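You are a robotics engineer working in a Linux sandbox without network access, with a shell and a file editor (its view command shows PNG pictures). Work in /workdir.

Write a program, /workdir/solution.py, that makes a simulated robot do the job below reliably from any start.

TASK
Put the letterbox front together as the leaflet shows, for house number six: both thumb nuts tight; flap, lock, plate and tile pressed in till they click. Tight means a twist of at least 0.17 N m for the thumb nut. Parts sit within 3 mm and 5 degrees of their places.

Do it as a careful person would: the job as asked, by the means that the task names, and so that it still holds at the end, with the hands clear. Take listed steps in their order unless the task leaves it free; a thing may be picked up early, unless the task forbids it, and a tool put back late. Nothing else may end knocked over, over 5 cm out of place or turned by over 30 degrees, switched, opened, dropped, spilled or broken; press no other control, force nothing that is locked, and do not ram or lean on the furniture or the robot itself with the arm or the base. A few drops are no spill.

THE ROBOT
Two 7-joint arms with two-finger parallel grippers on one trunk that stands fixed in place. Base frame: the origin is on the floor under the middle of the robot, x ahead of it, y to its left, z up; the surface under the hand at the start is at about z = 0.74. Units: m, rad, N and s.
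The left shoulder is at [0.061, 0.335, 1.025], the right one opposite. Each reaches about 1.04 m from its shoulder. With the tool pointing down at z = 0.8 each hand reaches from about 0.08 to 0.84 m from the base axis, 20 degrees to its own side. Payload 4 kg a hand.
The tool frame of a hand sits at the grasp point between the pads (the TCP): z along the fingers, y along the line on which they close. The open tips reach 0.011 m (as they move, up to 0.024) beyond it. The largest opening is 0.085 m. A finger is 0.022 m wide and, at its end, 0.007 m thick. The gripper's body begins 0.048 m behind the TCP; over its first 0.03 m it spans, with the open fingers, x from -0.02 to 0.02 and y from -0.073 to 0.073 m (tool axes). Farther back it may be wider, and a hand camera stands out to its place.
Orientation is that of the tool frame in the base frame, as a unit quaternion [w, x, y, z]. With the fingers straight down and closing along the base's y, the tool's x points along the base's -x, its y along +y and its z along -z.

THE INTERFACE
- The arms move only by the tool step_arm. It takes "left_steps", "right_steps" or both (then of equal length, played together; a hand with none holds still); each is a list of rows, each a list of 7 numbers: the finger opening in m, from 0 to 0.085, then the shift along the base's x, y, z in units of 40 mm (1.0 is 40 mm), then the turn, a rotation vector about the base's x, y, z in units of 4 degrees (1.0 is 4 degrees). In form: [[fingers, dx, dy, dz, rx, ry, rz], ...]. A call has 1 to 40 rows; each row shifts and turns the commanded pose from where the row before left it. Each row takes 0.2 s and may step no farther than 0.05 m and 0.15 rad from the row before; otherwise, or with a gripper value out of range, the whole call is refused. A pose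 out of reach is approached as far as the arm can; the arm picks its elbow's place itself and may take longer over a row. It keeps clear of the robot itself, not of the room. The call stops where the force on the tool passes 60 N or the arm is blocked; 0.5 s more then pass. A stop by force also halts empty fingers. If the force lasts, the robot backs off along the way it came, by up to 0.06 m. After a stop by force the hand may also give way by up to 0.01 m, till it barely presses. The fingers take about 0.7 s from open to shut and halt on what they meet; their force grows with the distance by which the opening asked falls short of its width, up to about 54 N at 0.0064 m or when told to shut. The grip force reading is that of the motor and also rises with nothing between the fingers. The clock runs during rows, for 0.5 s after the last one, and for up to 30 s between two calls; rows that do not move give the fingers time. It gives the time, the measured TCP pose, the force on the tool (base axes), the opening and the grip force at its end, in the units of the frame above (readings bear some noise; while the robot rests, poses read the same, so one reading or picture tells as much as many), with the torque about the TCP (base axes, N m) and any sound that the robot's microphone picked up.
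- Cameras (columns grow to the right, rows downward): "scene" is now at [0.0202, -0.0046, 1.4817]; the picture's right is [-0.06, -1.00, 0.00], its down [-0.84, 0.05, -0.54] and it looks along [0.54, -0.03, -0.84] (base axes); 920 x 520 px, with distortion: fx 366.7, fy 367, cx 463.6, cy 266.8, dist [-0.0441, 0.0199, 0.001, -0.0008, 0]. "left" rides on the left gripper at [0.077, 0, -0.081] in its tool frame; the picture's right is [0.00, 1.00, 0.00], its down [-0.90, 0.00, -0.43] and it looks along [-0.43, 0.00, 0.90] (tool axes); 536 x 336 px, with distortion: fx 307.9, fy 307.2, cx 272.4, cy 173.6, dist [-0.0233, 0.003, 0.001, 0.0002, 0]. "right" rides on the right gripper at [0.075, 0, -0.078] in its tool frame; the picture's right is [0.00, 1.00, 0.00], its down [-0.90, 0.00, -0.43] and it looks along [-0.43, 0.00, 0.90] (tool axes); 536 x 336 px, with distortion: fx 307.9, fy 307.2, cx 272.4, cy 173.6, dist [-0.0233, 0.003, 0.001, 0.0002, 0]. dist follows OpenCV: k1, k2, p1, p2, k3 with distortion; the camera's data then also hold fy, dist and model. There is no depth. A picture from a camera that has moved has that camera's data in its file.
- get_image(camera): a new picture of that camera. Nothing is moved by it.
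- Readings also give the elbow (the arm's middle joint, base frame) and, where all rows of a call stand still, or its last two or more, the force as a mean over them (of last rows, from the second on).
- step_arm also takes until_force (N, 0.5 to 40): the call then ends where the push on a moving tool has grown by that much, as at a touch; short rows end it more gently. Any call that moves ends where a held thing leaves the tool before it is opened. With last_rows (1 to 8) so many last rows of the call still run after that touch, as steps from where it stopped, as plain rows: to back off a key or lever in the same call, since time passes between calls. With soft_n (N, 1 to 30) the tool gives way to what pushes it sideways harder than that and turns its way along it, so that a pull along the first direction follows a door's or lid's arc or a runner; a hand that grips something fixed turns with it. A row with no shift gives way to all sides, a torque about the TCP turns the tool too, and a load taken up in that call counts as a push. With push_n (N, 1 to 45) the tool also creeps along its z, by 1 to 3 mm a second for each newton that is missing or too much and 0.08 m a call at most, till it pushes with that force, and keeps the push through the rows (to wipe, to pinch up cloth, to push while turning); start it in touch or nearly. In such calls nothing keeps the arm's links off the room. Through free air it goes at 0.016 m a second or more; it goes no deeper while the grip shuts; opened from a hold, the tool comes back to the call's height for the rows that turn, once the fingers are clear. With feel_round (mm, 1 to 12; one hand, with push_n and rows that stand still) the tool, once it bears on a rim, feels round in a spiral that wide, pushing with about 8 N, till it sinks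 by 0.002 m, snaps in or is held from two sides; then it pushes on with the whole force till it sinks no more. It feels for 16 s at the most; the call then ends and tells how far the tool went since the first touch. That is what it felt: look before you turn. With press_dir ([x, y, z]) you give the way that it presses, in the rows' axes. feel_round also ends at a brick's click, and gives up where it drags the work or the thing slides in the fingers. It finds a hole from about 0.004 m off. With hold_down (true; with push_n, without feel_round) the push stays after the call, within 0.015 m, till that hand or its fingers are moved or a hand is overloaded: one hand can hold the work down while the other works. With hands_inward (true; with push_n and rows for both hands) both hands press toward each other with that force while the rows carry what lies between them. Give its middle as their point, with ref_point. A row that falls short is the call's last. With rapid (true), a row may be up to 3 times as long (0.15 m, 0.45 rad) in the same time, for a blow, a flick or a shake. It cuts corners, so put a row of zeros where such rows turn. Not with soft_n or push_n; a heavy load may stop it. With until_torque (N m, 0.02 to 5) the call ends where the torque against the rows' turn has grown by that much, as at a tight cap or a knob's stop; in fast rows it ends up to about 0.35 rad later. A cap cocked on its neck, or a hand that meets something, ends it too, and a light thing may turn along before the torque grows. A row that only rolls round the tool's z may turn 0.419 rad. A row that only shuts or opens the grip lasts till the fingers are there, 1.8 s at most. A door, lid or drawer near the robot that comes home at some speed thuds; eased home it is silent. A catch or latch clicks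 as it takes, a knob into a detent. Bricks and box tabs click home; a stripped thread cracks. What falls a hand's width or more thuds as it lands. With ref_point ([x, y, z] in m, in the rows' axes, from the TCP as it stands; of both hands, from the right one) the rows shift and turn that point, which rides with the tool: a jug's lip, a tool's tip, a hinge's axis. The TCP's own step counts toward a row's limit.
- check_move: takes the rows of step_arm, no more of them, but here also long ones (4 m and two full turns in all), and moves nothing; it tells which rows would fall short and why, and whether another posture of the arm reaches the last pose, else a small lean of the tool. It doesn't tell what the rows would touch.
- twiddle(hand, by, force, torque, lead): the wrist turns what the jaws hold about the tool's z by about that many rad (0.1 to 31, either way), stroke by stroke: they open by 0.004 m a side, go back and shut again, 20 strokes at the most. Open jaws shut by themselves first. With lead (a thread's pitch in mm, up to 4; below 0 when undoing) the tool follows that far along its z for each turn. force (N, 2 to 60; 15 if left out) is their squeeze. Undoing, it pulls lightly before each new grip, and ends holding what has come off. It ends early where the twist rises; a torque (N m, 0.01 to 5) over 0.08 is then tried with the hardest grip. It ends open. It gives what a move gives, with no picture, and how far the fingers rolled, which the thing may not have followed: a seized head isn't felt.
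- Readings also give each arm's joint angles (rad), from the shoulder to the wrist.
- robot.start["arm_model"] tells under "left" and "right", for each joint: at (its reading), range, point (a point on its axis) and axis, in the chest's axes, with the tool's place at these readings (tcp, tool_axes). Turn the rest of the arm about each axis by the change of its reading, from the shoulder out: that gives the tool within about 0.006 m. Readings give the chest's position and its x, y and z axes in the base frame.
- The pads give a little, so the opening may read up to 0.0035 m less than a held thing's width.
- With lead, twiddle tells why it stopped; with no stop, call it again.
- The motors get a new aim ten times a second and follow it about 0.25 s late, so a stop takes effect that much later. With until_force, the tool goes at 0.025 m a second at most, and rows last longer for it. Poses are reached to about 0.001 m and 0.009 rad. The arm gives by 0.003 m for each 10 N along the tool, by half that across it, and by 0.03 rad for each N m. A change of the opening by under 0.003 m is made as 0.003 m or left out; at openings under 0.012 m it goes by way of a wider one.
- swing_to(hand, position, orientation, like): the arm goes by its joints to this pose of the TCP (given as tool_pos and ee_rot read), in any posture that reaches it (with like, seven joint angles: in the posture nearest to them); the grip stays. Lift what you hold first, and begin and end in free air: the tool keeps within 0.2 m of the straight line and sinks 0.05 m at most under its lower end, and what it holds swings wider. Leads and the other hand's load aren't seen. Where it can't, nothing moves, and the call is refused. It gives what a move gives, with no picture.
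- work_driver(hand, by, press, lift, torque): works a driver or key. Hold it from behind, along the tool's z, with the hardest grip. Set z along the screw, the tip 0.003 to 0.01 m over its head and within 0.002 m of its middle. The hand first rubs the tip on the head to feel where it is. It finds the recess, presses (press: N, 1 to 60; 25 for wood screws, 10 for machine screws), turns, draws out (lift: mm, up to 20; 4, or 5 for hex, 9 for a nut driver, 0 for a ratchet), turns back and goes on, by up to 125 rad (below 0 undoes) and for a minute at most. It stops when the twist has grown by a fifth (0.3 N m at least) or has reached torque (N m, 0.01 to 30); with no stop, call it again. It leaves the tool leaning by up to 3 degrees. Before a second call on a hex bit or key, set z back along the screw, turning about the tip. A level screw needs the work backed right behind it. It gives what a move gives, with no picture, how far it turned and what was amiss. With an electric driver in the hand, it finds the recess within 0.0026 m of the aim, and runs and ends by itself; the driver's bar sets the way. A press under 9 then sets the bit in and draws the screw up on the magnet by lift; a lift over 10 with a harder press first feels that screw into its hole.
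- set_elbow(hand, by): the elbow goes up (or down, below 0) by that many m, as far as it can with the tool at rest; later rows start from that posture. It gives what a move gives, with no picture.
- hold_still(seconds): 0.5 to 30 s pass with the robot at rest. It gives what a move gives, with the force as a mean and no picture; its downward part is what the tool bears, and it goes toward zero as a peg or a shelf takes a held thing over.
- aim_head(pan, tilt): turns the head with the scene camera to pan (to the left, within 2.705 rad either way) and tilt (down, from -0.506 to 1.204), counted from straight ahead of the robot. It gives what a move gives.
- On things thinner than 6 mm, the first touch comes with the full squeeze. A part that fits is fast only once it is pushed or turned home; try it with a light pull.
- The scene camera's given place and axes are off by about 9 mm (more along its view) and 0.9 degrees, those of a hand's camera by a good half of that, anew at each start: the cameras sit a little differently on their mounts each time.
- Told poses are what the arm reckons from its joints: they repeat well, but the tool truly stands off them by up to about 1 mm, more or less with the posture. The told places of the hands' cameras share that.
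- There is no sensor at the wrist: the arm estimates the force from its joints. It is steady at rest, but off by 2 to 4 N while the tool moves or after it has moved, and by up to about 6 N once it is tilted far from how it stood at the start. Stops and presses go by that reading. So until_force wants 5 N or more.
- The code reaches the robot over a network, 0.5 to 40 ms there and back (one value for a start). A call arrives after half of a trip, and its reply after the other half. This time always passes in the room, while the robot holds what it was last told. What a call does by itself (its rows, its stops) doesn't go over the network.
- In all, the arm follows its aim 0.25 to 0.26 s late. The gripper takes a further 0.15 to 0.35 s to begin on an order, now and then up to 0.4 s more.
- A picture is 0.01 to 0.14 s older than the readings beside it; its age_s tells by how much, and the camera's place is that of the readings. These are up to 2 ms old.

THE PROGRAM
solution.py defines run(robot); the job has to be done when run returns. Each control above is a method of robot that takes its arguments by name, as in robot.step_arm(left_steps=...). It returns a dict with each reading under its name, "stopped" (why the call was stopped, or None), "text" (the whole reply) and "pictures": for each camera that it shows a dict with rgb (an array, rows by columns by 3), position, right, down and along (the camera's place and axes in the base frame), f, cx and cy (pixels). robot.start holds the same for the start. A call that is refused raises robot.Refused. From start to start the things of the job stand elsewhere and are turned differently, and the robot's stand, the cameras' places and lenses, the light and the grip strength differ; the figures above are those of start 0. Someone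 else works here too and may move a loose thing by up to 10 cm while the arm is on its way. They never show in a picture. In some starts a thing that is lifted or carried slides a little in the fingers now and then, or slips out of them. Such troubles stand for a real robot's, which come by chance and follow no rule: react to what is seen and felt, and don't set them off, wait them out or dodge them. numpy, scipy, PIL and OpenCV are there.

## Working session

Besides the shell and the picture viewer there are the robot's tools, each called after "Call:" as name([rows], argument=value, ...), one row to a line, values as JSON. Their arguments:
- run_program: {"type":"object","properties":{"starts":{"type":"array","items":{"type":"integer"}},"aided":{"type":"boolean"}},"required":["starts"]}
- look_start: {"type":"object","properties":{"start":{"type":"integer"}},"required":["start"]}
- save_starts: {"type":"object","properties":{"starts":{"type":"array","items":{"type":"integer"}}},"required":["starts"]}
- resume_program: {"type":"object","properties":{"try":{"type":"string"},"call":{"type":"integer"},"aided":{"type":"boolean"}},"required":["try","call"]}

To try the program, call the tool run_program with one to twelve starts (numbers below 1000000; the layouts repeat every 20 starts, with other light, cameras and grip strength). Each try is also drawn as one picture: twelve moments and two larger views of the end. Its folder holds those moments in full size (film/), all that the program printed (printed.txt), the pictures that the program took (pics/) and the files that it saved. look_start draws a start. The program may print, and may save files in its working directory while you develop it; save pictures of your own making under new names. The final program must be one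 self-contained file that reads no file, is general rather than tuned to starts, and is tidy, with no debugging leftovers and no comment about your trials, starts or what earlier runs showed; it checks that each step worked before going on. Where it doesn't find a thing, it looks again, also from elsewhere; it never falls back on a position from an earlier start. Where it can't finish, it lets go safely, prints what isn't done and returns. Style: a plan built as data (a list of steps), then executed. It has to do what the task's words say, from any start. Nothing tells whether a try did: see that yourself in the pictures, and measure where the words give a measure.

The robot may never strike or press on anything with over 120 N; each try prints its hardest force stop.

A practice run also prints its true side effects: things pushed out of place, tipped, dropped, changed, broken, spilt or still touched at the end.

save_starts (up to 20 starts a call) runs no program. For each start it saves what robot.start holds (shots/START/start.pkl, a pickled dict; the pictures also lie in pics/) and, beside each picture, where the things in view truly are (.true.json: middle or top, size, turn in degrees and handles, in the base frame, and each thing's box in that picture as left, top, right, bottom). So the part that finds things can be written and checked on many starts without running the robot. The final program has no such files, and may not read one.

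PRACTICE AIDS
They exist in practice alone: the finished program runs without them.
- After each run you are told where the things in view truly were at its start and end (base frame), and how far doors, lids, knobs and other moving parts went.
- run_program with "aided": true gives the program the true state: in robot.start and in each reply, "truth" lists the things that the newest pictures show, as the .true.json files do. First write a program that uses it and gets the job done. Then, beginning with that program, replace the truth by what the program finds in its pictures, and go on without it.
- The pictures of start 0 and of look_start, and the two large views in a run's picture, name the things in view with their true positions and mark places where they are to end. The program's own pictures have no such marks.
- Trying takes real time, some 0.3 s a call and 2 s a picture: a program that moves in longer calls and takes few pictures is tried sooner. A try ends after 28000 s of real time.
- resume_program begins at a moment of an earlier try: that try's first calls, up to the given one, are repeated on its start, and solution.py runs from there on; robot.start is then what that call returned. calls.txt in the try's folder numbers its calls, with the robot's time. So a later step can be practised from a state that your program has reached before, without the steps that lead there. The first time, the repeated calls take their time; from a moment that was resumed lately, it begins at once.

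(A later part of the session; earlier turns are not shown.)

View /workdir/work/m0.png

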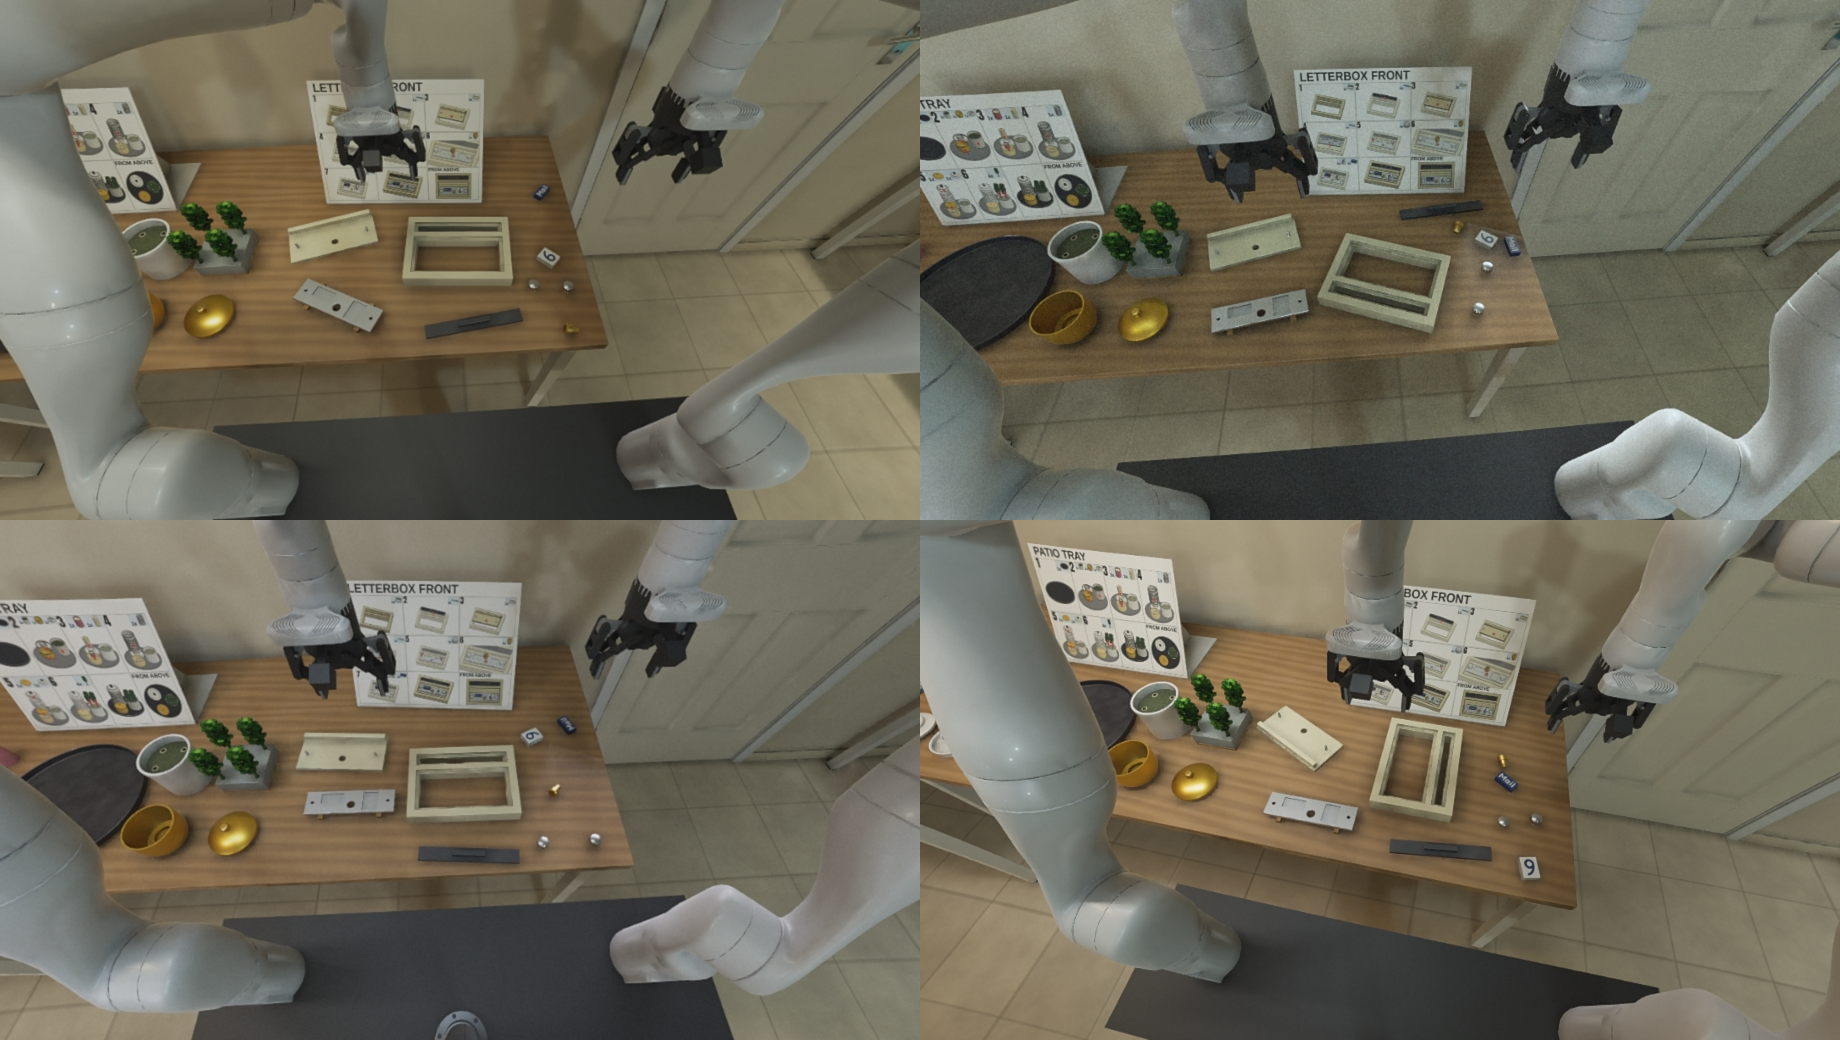

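View /workdir/work/m1.png

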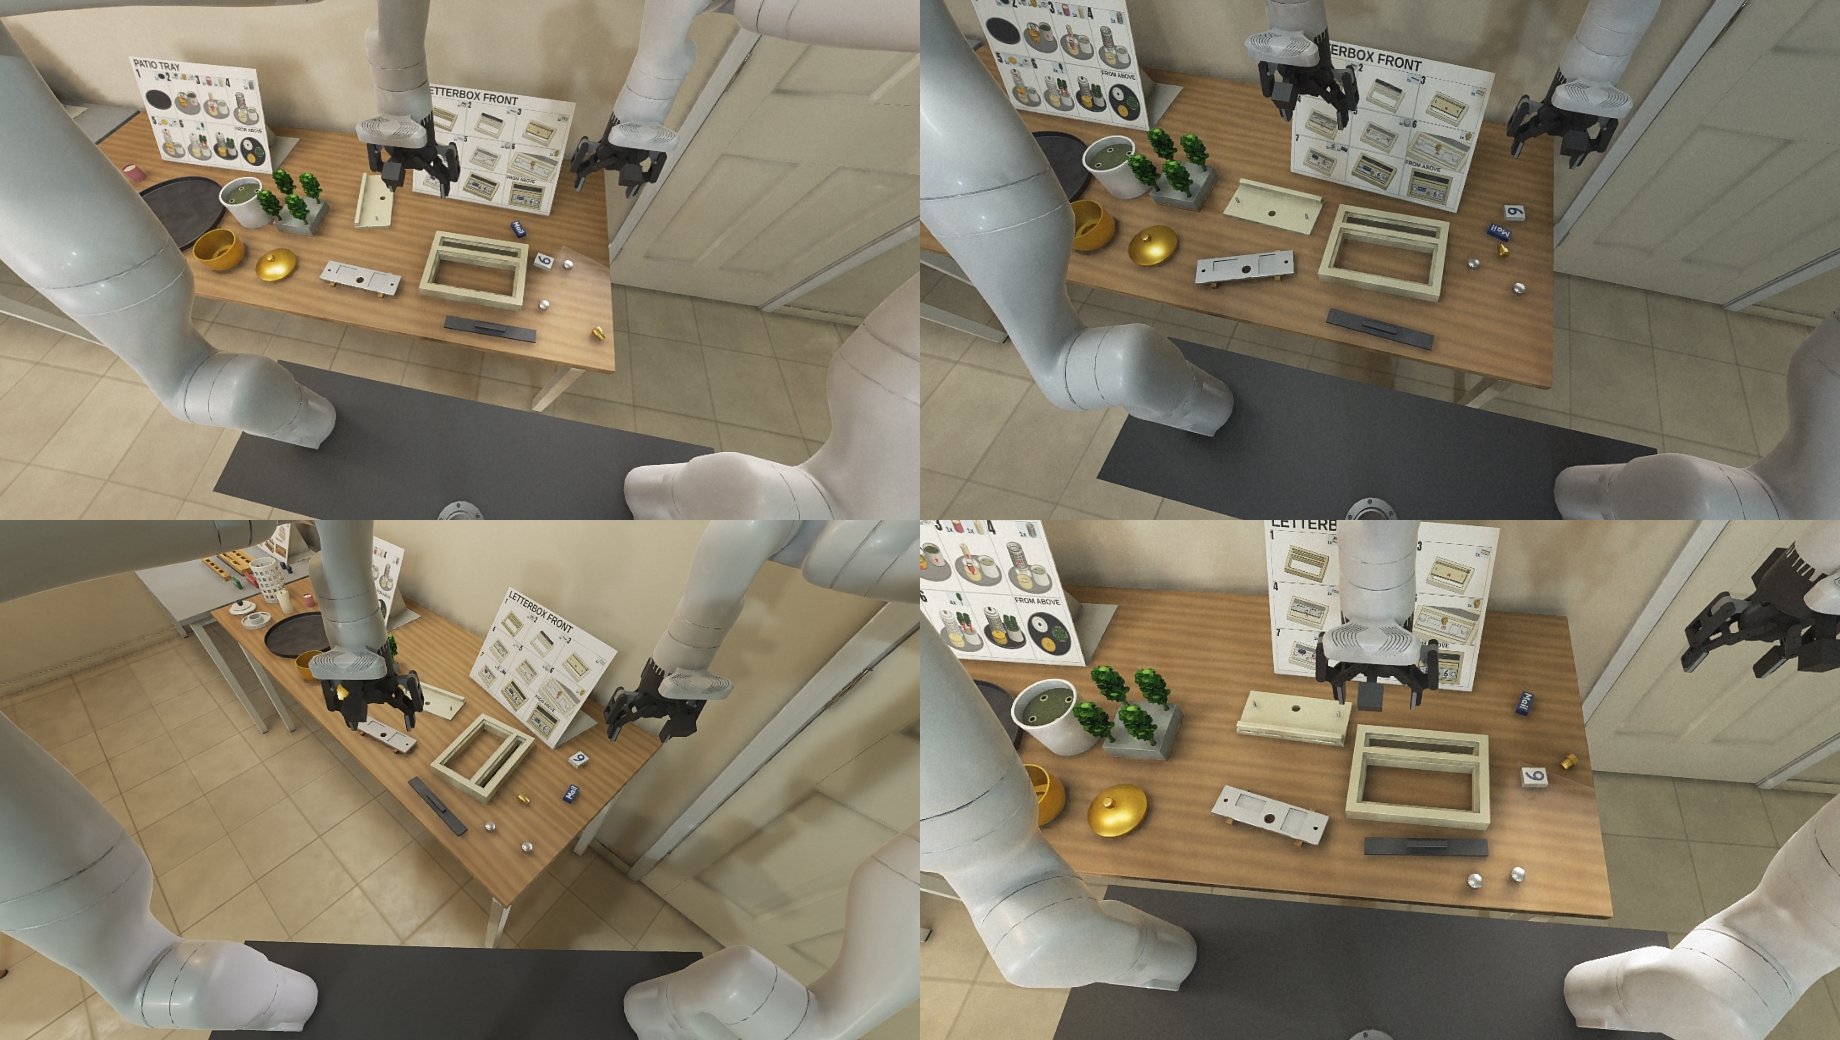

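View /workdir/work/m4.png

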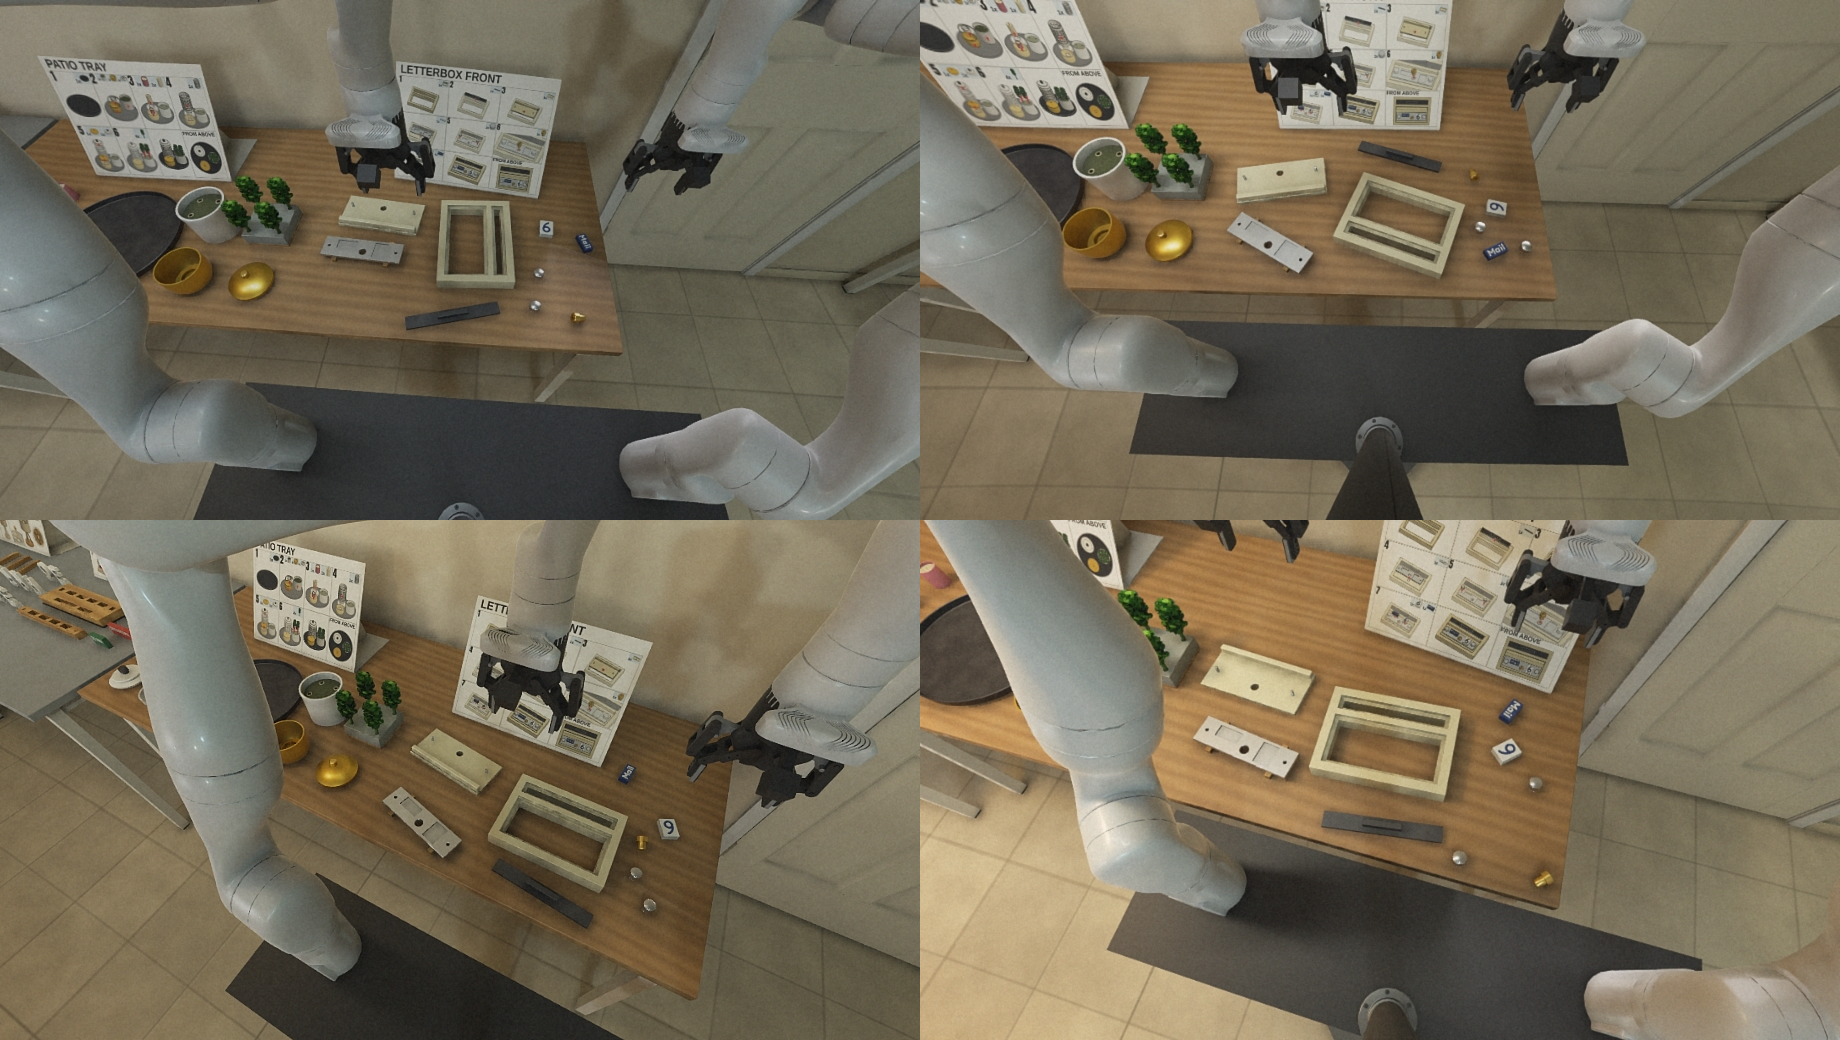

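```bash
cd /workdir; cat > work/base.py <<'E'
import numpy as np, cv2, pickle, os
from scipy.spatial.transform import Rotation as Rot

def q2R(q): return Rot.from_quat([q[1],q[2],q[3],q[0]]).as_matrix()
def R2q(R):
    q=Rot.from_matrix(R).as_quat(); return [float(q[3]),float(q[0]),float(q[1]),float(q[2])]
def rz(a): return Rot.from_euler('z',a,degrees=True).as_matrix()
def ry(a): return Rot.from_euler('y',a,degrees=True).as_matrix()
def rx(a): return Rot.from_euler('x',a,degrees=True).as_matrix()
DOWN=np.diag([-1.,1,-1])
class Bot:
    def __init__(s,robot):
        s.r=robot; s.last=robot.start; s.w={h:min(0.085,robot.start[h+'_width']) for h in('left','right')}; s.n=0
    def pose(s,h): return np.array(s.last[h+'_tool_pos']),q2R(s.last[h+'_ee_rot'])
    def take(s,r):
        if 'left_tool_pos' in r: s.last=r
        return r
    def move(s,h,p=None,R=None,w=None,step=0.04,rstep=0.14,extra=0,**kw):
        p0,R0=s.pose(h)
        p=p0 if p is None else np.array(p,float); R=R0 if R is None else R
        if w is not None: s.w[h]=w
        d=p-p0; rv=Rot.from_matrix(R@R0.T).as_rotvec()
        n=int(max(1,np.ceil(np.linalg.norm(d)/step),np.ceil(np.linalg.norm(rv)/rstep)))
        rows=[[s.w[h]]+list(d/n/0.04)+list(np.degrees(rv)/n/4)]*n+[[s.w[h],0,0,0,0,0,0]]*extra
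        rows=[[float(x) for x in r] for r in rows]
        while rows:
            r=s.take(s.r.step_arm(**{h+'_steps':rows[:40]},**kw)); rows=rows[40:]
            if r['stopped']: print('STOP',r['stopped']); break
        p1,R1=s.pose(h)
        print(h,'to',p.round(4),'err',((p1-p)*1000).round(1),np.degrees(Rot.from_matrix(R1@R.T).as_rotvec()).round(2),'F',r[h+'_ft_force'],'w',r[h+'_width'],'t',r['time_s'],list(r.get('pictures',{})))
        return r
    def shot(s,c,name):
        r=s.r.get_image(camera=c); pic=r['pictures'][c]
        pickle.dump(dict(pic=pic,last={k:v for k,v in s.last.items() if k!='pictures'},truth=r.get('truth')),open(name+'.pkl','wb'))
        return r
    def look(s,h,target,dist,R,name):
        cam=np.array([0.077,0,-0.081]); al=np.array([-0.43,0,0.9]); al/=np.linalg.norm(al)
        p=np.array(target)-R@(cam+al*dist)
        s.move(h,p,R); return s.shot(h,name)
E
cat work/base.py > solution.py; cat >> solution.py <<'E'
def run(robot):
    print(os.getcwd(), os.listdir('.'))
    b=Bot(robot)
    R=rz(-3)@ry(-40)@DOWN
    c=np.array([0.765,0.114,0.865]); up=rz(-3)@np.array([0.42,0,0.9]); lf=rz(-3)@np.array([0,1,0.])
    r=b.look('left',c,0.30,R,'leaf_all'); print(r['text']); print(r.keys())
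    for i,v in enumerate([0.075,0,-0.07]):
        for j,u in enumerate([0.135,0,-0.135]):
            b.look('left',c+up*v+lf*u,0.175,R,f'leaf_{i}{j}')
    b.move('left',[0.5,0.2,1.0],DOWN)
    V=ry(25.5)@DOWN
    for n,t,d in [('hatch',[0.602,0.293,0.75],0.22),('panel',[0.402,0.253,0.755],0.2),('frame',[0.534,-0.02,0.76],0.25)]:
        b.look('left',t,d,V,n+'_top'); r=b.look('left',t,d,DOWN,n+'_obl')
    print(b.last['text'])
    b.move('left',[0.5,0.3,1.0],DOWN)
    for n,t,d in [('flap',[0.345,-0.045,0.75],0.2),('nut',[0.421,-0.267,0.75],0.15),('lock',[0.316,-0.252,0.75],0.15),('tile',[0.504,-0.238,0.75],0.15),('plate',[0.722,-0.261,0.75],0.15)]:
        b.look('right',t,d,V,n+'_top'); b.look('right',t,d+0.02,ry(-20)@DOWN,n+'_obl')
E
```

```text
(no output)
```

Call:
run_program(starts=[0], aided=true)

```text
start 0: the program ran to its end; ended at 53 s after 54 calls; force stops 0; side effects: none; picture: runs/003_start0/film.png
truly, at the start (base frame, m): letterbox frame middle [0.534, -0.02, 0.757], turned -93.0 degrees; letterbox hatch middle [0.602, 0.293, 0.753], turned -75.0 degrees; face panel middle [0.402, 0.253, 0.756], turned -117.0 degrees; slot flap middle [0.345, -0.045, 0.75], turned -82.0 degrees; thumb nut middle [0.429, -0.189, 0.75], turned -31.0 degrees; thumb nut middle [0.421, -0.267, 0.75], turned -100.0 degrees; lock barrel middle [0.316, -0.252, 0.751], turned -99.0 degrees; mail plate middle [0.722, -0.261, 0.747], turned -40.0 degrees; number tile middle [0.504, -0.238, 0.747], turned -43.0 degrees; letterbox leaflet middle [0.804, 0.112, 0.873], turned -93.0 degrees; panel rest middle [0.402, 0.253, 0.746], turned -117.0 degrees; boxwood sprig middle [0.521, 0.5, 0.815], turned -90.0 degrees; boxwood sprig middle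 [0.601, 0.5, 0.815], turned -90.0 degrees
truly, at the end (base frame, m): letterbox frame middle [0.534, -0.02, 0.757], turned -93.0 degrees; letterbox hatch middle [0.602, 0.293, 0.753], turned -75.0 degrees; face panel middle [0.402, 0.253, 0.756], turned -117.0 degrees; slot flap middle [0.345, -0.045, 0.75], turned -82.0 degrees; thumb nut middle [0.429, -0.189, 0.75], turned -31.0 degrees; thumb nut middle [0.421, -0.267, 0.75], turned -100.0 degrees; lock barrel middle [0.316, -0.252, 0.751], turned -99.0 degrees; mail plate middle [0.722, -0.261, 0.747], turned -40.0 degrees; number tile middle [0.504, -0.238, 0.747], turned -43.0 degrees; boxwood sprig middle [0.521, 0.5, 0.815], turned -90.0 degrees; boxwood sprig middle [0.601, 0.5, 0.815], turned -90.0 degrees; panel rest middle [0.402, 0.253, 0.746], turned -117.0 degrees; boxwood sprig middle [0.521, 0.58, 0.815], turned -90.0 degrees; boxwood sprig middle [0.601, 0.58, 0.815], turned -90.0 degrees; sprig block middle [0.56, 0.54, 0.76], turned -90.0 degrees; pot lid middle [0.395, 0.54, 0.762], turned -90.0 degrees
.0853 t 23.7 []
left to [0.4365 0.253  0.8487] err [-0.1  0.5 -0.7] [0.03 0.04 0.11] F [1.7, -0.1, 1.6] w 0.0853 t 25.2 []
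left to [0.3928 0.253  0.8545] err [ 0.1  0.5 -0.2] [ 0.11 -0.11  0.11] F [0.7, -0.3, 0.4] w 0.0853 t 26.6 []
left to [ 0.5685 -0.02    0.9037] err [-7.   9.8 -2.3] [-0.31 -1.01  0.19] F [0.3, 0.7, 0.8] w 0.0853 t 29.7 []
left to [ 0.5032 -0.02    0.9046] err [-0.4 -0.1  1.2] [0.   0.   0.11] F [0.3, -1.0, 0.4] w 0.0853 t 31.5 []
time_s: 31.5
left_tool_pos: [0.5028, -0.0201, 0.9058]
left_ee_rot: [0.0, -0.001, 1.0, 0.0]
left_ft_force: [0.3, -1.0, 0.4]
left_ft_torque: [0.06, 0.08, -0.03]
left_width: 0.0853
left_finger_force: 0.2
left_joint angles: [0.522, 0.74, -0.278, 1.26, 0.202, 1.169, 2.33]
left_elbow: [0.3081, 0.1941, 1.337]
right_tool_pos: [0.4335, -0.3277, 1.0752]
right_ee_rot: [0.001, -0.001, 1.0, 0.0]
right_ft_force: [-0.2, 1.0, -1.0]
right_ft_torque: [-0.04, -0.08, -0.11]
right_width: 0.0853
right_finger_force: 0.1
right_joint angles: [2.128, -0.67, 1.386, 1.627, 0.66, 1.641, 2.407]
right_elbow: [0.2041, -0.542, 1.358]
left joints allow a turn about the tool's z of: [1.222, -6.109]
chest position: [-0.0002, 0.0001, 1.0249]
chest axes: [[1.0, 0.0, 0.0], [0.0, 1.0, 0.0], [0.0, 0.0, 1.0]]
head pan, tilt: [-0.061, 1.002]
left to [0.5 0.3 1. ] err [-0.4  0.7 -0.5] [-0.23  0.11  0.11] F [0.0, 0.6, 0.0] w 0.0853 t 33.8 []
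right to [ 0.3795 -0.045   0.8437] err [0.6 0.3 0.2] [ 0.03 -0.32  0.11] F [-0.1, -0.3, 0.3] w 0.0853 t 36.5 []
right to [ 0.288  -0.045   0.8543] err [51.9  0.3 -5.6] [ 0.13 25.96 -0.09] F [1.3, 0.9, 1.2] w 0.0853 t 37.7 []
right to [ 0.4555 -0.267   0.7937] err [-0.1 -1.1 -0.7] [-0.11  0.15  0.03] F [1.1, 1.5, 1.4] w 0.0853 t 39.8 []
right to [ 0.3997 -0.267   0.8193] err [-0.   0.4  0.2] [-0.04 -0.04  0.23] F [0.2, 0.3, -0.8] w 0.0853 t 41.6 []
right to [ 0.3505 -0.252   0.7937] err [0.3 0.5 0.2] [-0.11  0.27  0.03] F [0.7, 0.5, -0.2] w 0.0853 t 43.5 []
right to [ 0.2947 -0.252   0.8193] err [17.3 -0.5 -8.1] [ 0.15 13.93 -0.21] F [1.4, 1.4, -0.5] w 0.0853 t 45.0 []
right to [ 0.5385 -0.238   0.7937] err [ 0.9 -0.4 -0.2] [0.39 0.38 0.15] F [0.5, 0.6, -0.1] w 0.0853 t 47.1 []
right to [ 0.4827 -0.238   0.8193] err [0.5 0.1 0.4] [-0.28 -0.28 -0.4 ] F [0.8, 1.1, -0.3] w 0.0853 t 49.0 []
right to [ 0.7565 -0.261   0.7937] err [-62.1   5.4   5. ] [  0.25 -10.1    0.06] F [-0.6, 1.8, 1.6] w 0.0853 t 51.7 []
right to [ 0.7007 -0.261   0.8193] err [ 0.3 -0.1  0.7] [ 0.06 -0.39 -0.34] F [-0.2, 1.1, -0.1] w 0.0853 t 53.4 []
```

```bash
cd /workdir; ls runs/003_start0 runs/003_start0/pics; head -40 runs/003_start0/printed.txt; head runs/003_start0/calls.txt; ls
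```

```text
runs/003_start0:
calls.txt
film
film.png
flap_obl.pkl
flap_top.pkl
frame_obl.pkl
frame_top.pkl
hatch_obl.pkl
hatch_top.pkl
leaf_00.pkl
leaf_01.pkl
leaf_02.pkl
leaf_10.pkl
leaf_11.pkl
leaf_12.pkl
leaf_20.pkl
leaf_21.pkl
leaf_22.pkl
leaf_all.pkl
lock_obl.pkl
lock_top.pkl
nut_obl.pkl
nut_top.pkl
panel_obl.pkl
panel_top.pkl
pics
plate_obl.pkl
plate_top.pkl
printed.txt
solution.py
tile_obl.pkl
tile_top.pkl

runs/003_start0/pics:
000_left.json
000_left.png
000_right.json
000_right.png
000_scene.json
000_scene.png
002_left.json
002_left.png
004_left.json
004_left.png
006_left.json
006_left.png
009_left.json
009_left.png
011_left.json
011_left.png
013_left.json
013_left.png
015_left.json
015_left.png
018_left.json
018_left.png
020_left.json
020_left.png
022_left.json
022_left.png
026_left.json
026_left.png
028_left.json
028_left.png
031_left.json
031_left.png
033_left.json
033_left.png
035_left.json
035_left.png
038_left.json
038_left.png
041_right.json
041_right.png
044_right.json
044_right.png
046_right.json
046_right.png
048_right.json
048_right.png
051_right.json
051_right.png
053_right.json
053_right.png
055_right.json
055_right.png
058_right.json
058_right.png
060_right.json
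060_right.png
062_right.json
062_right.png
/workdir/runs/003_start0 ['.link', 'solution.py', 'printed.txt', 'pics']
left to [0.6032 0.1225 0.9767] err [-0.3 -1.1 -0.5] [-0.16  0.23 -0.23] F [-1.3, 0.3, -0.7] w 0.0853 t 1.8 []
taken
dict_keys(['stopped', 'text', 'taken', 'truth', 'pictures'])
left to [0.7553 0.2497 0.9924] err [ 0.8  1.  -0.1] [ 0.01 -0.13 -0.04] F [-2.4, 1.2, 0.1] w 0.0853 t 3.3 []
left to [0.7483 0.1149 0.9924] err [-0.8 -1.3 -0. ] [ 0.25 -0.25  0.29] F [-1.3, -0.4, 0.5] w 0.0853 t 5.0 []
left to [ 0.7412 -0.0199  0.9924] err [-0.2 -1.1 -1.2] [-0.14 -0.13  0.02] F [-1.3, -0.7, 1.0] w 0.0853 t 6.4 []
left to [0.7239 0.2513 0.9249] err [0.9 1.2 2.1] [-0.31  0.24 -0.16] F [-3.7, -0.2, -1.5] w 0.0853 t 8.5 []
left to [0.7168 0.1165 0.9249] err [ 0.2  0.4 -1.2] [0.45 0.22 0.11] F [-0.9, -0.8, -0.6] w 0.0853 t 9.8 []
left to [ 0.7098 -0.0183  0.9249] err [-0.2 -0.2  0.3] [ 0.29 -0.25  0.18] F [-2.2, -0.3, 0.5] w 0.0853 t 11.2 []
left to [0.6945 0.2529 0.8619] err [ 0.4 -1.1  0.9] [-0.23  0.13 -0.38] F [-1.0, 1.2, -0.6] w 0.0853 t 13.8 []
left to [0.6875 0.1181 0.8619] err [-0.1  2.3 -0.1] [-0.02  0.23  0.06] F [-2.4, -1.4, 0.6] w 0.0853 t 15.9 []
left to [ 0.6804 -0.0168  0.8619] err [-0.8 -0.1 -0.2] [-0.14 -0.24  0.02] F [-1.1, 0.7, 0.3] w 0.0853 t 17.4 []
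left to [0.5 0.2 1. ] err [ 0.2 -0.3 -0.1] [ 0.   -0.23  0.  ] F [0.0, 0.4, 0.7] w 0.0853 t 20.2 []
left to [0.6365 0.293  0.8637] err [ 0.8 -0.3 -0.6] [-0.25  0.27 -0.06] F [0.5, -1.5, -0.1] w 0.0853 t 22.1 []
left to [0.5842 0.293  0.8675] err [-0.4 -0.6  1.2] [0.46 0.   0.  ] F [0.3, 0.0, -0.3] w 0.0853 t 23.7 []
left to [0.4365 0.253  0.8487] err [-0.1  0.5 -0.7] [0.03 0.04 0.11] F [1.7, -0.1, 1.6] w 0.0853 t 25.2 []
left to [0.3928 0.253  0.8545] err [ 0.1  0.5 -0.2] [ 0.11 -0.11  0.11] F [0.7, -0.3, 0.4] w 0.0853 t 26.6 []
left to [ 0.5685 -0.02    0.9037] err [-7.   9.8 -2.3] [-0.31 -1.01  0.19] F [0.3, 0.7, 0.8] w 0.0853 t 29.7 []
left to [ 0.5032 -0.02    0.9046] err [-0.4 -0.1  1.2] [0.   0.   0.11] F [0.3, -1.0, 0.4] w 0.0853 t 31.5 []
time_s: 31.5
left_tool_pos: [0.5028, -0.0201, 0.9058]
left_ee_rot: [0.0, -0.001, 1.0, 0.0]
left_ft_force: [0.3, -1.0, 0.4]
left_ft_torque: [0.06, 0.08, -0.03]
left_width: 0.0853
left_finger_force: 0.2
left_joint angles: [0.522, 0.74, -0.278, 1.26, 0.202, 1.169, 2.33]
left_elbow: [0.3081, 0.1941, 1.337]
right_tool_pos: [0.4335, -0.3277, 1.0752]
right_ee_rot: [0.001, -0.001, 1.0, 0.0]
right_ft_force: [-0.2, 1.0, -1.0]
right_ft_torque: [-0.04, -0.08, -0.11]
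right_width: 0.0853
right_finger_force: 0.1
right_joint angles: [2.128, -0.67, 1.386, 1.627, 0.66, 1.641, 2.407]
right_elbow: [0.2041, -0.542, 1.358]
left joints allow a turn about the tool's z of: [1.222, -6.109]
chest position: [-0.0002, 0.0001, 1.0249]
chest axes: [[1.0, 0.0, 0.0], [0.0, 1.0, 0.0], [0.0, 0.0, 1.0]]
1 1.8 s step_arm
2 1.8 s get_image
3 3.3 s step_arm
4 3.3 s get_image
5 5.0 s step_arm
6 5.0 s get_image
7 6.4 s step_arm
8 6.4 s get_image
9 8.5 s step_arm
10 8.5 s get_image
pics
runs
shots
solution.py
start0
work
```

```bash
cd /workdir; python3 - <<'E'
import pickle,cv2,numpy as np
def L(n): return pickle.load(open(f'runs/003_start0/{n}.pkl','rb'))['pic']['rgb'][:,:,::-1]
cv2.imwrite('work/a.png',cv2.resize(L('leaf_all')[::-1,::-1],None,fx=2.5,fy=2.5,interpolation=cv2.INTER_CUBIC))
ims=[[cv2.resize(L(f'leaf_{i}{j}')[::-1,::-1][70:290,110:430],None,fx=2,fy=2,interpolation=cv2.INTER_CUBIC) for j in range(3)] for i in range(3)]
cv2.imwrite('work/b.png',np.vstack([np.hstack(r) for r in ims]))
E
```

```text
(no output)
```

View /workdir/work/a.png

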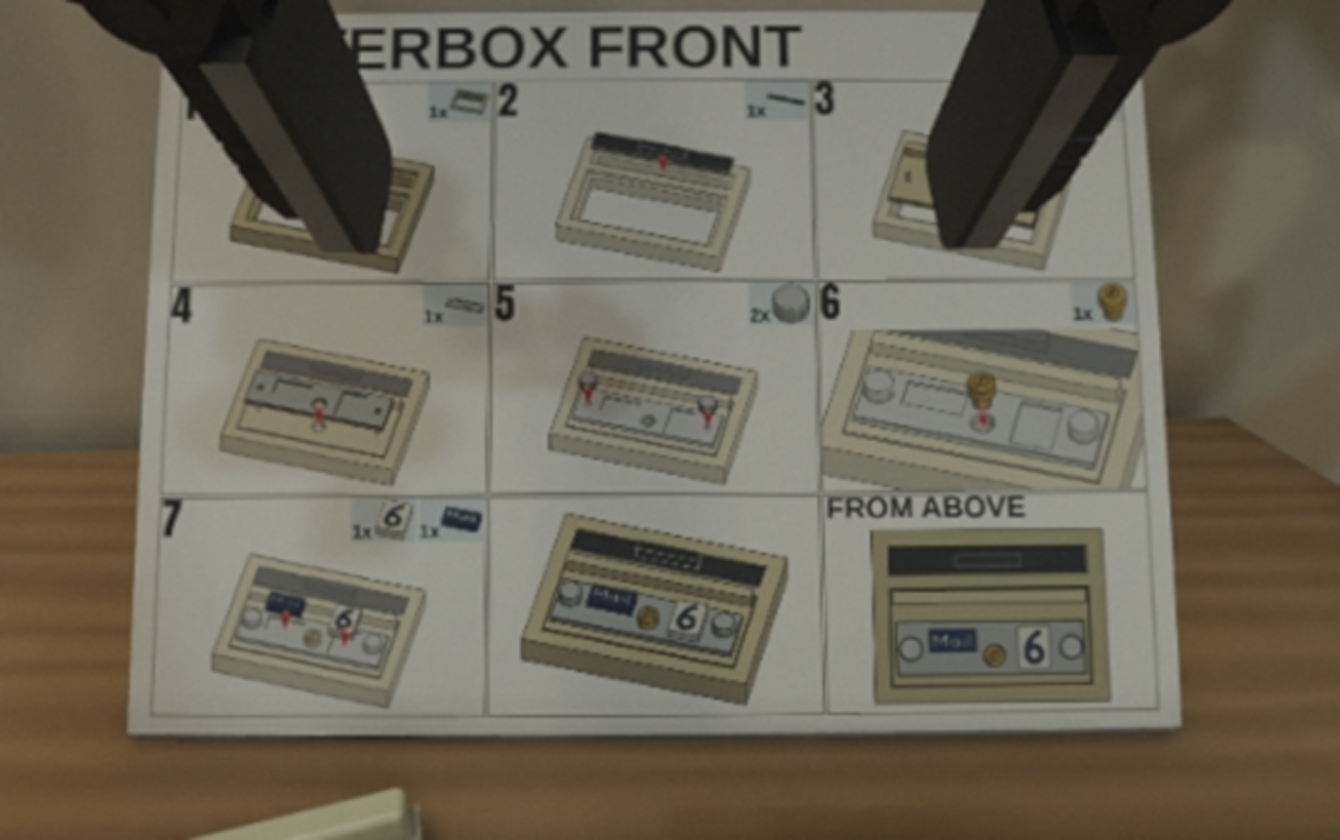

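View /workdir/work/b.png

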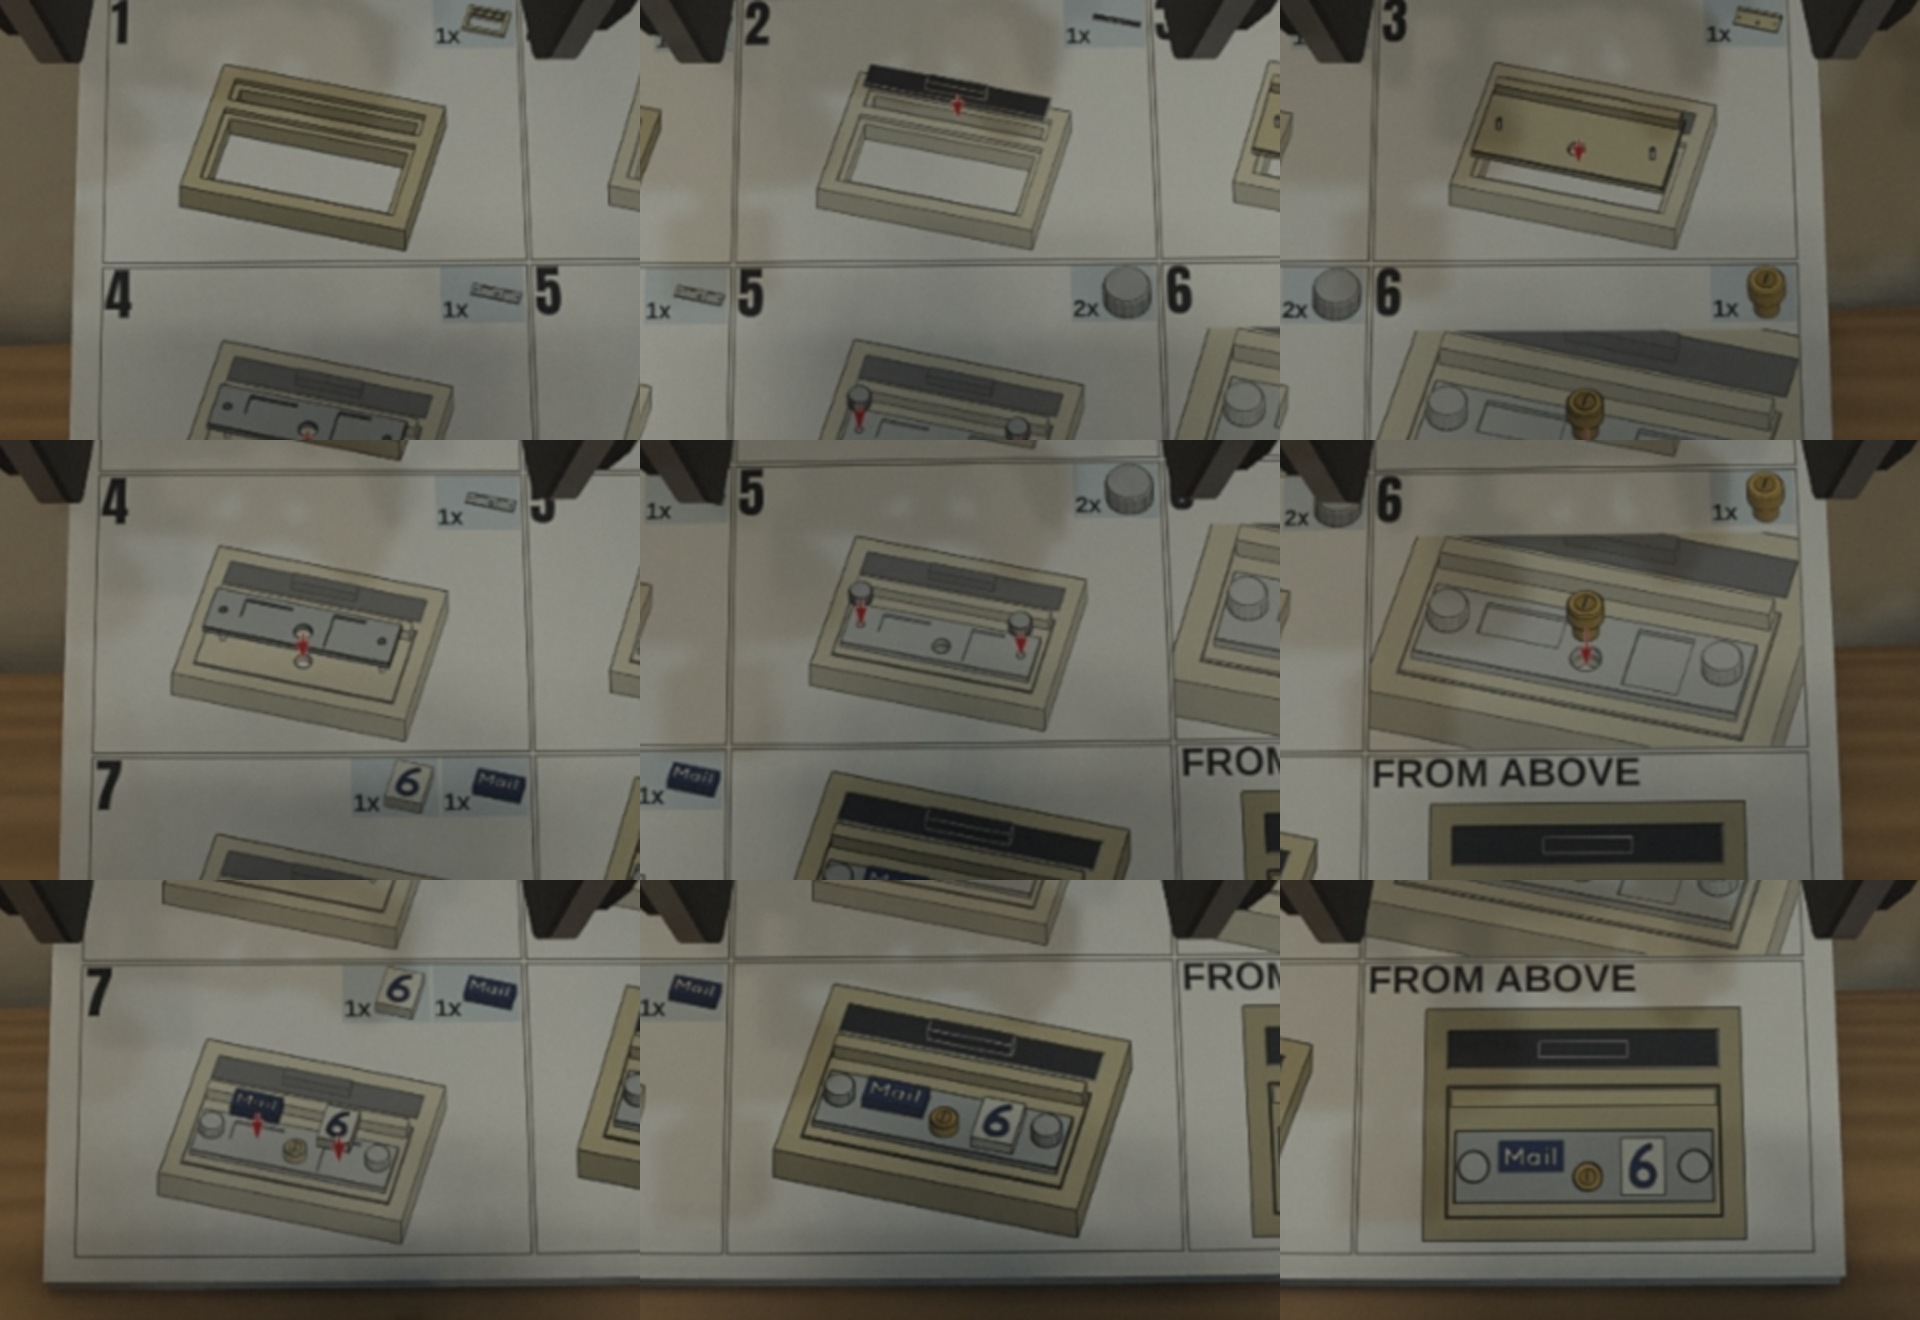

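```bash
cd /workdir; python3 - <<'E'
import pickle,cv2,numpy as np
def L(n): return pickle.load(open(f'runs/003_start0/{n}.pkl','rb'))['pic']['rgb'][::-1,::-1,::-1]
Z=lambda a,f:cv2.resize(a,None,fx=f,fy=f,interpolation=cv2.INTER_CUBIC)
cv2.imwrite('work/a.png',np.vstack([np.hstack([Z(L(n+s)[20:,40:500],2) for s in('_top','_obl')]) for n in('hatch','frame')]))
cv2.imwrite('work/b.png',np.vstack([np.hstack([Z(L(n+s)[50:290,40:500],2) for s in('_top','_obl')]) for n in('panel','flap')]))
cv2.imwrite('work/c.png',np.vstack([np.hstack([Z(L(n+s)[100:230,200:330],3.5) for n in('nut','lock','tile')]) for s in('_top','_obl')]))
cv2.imwrite('work/d.png',np.hstack([Z(L('leaf_22')[110:280,170:370],4.5),Z(L('leaf_21')[110:280,170:370],4.5)]))
E
```

```text
(no output)
```

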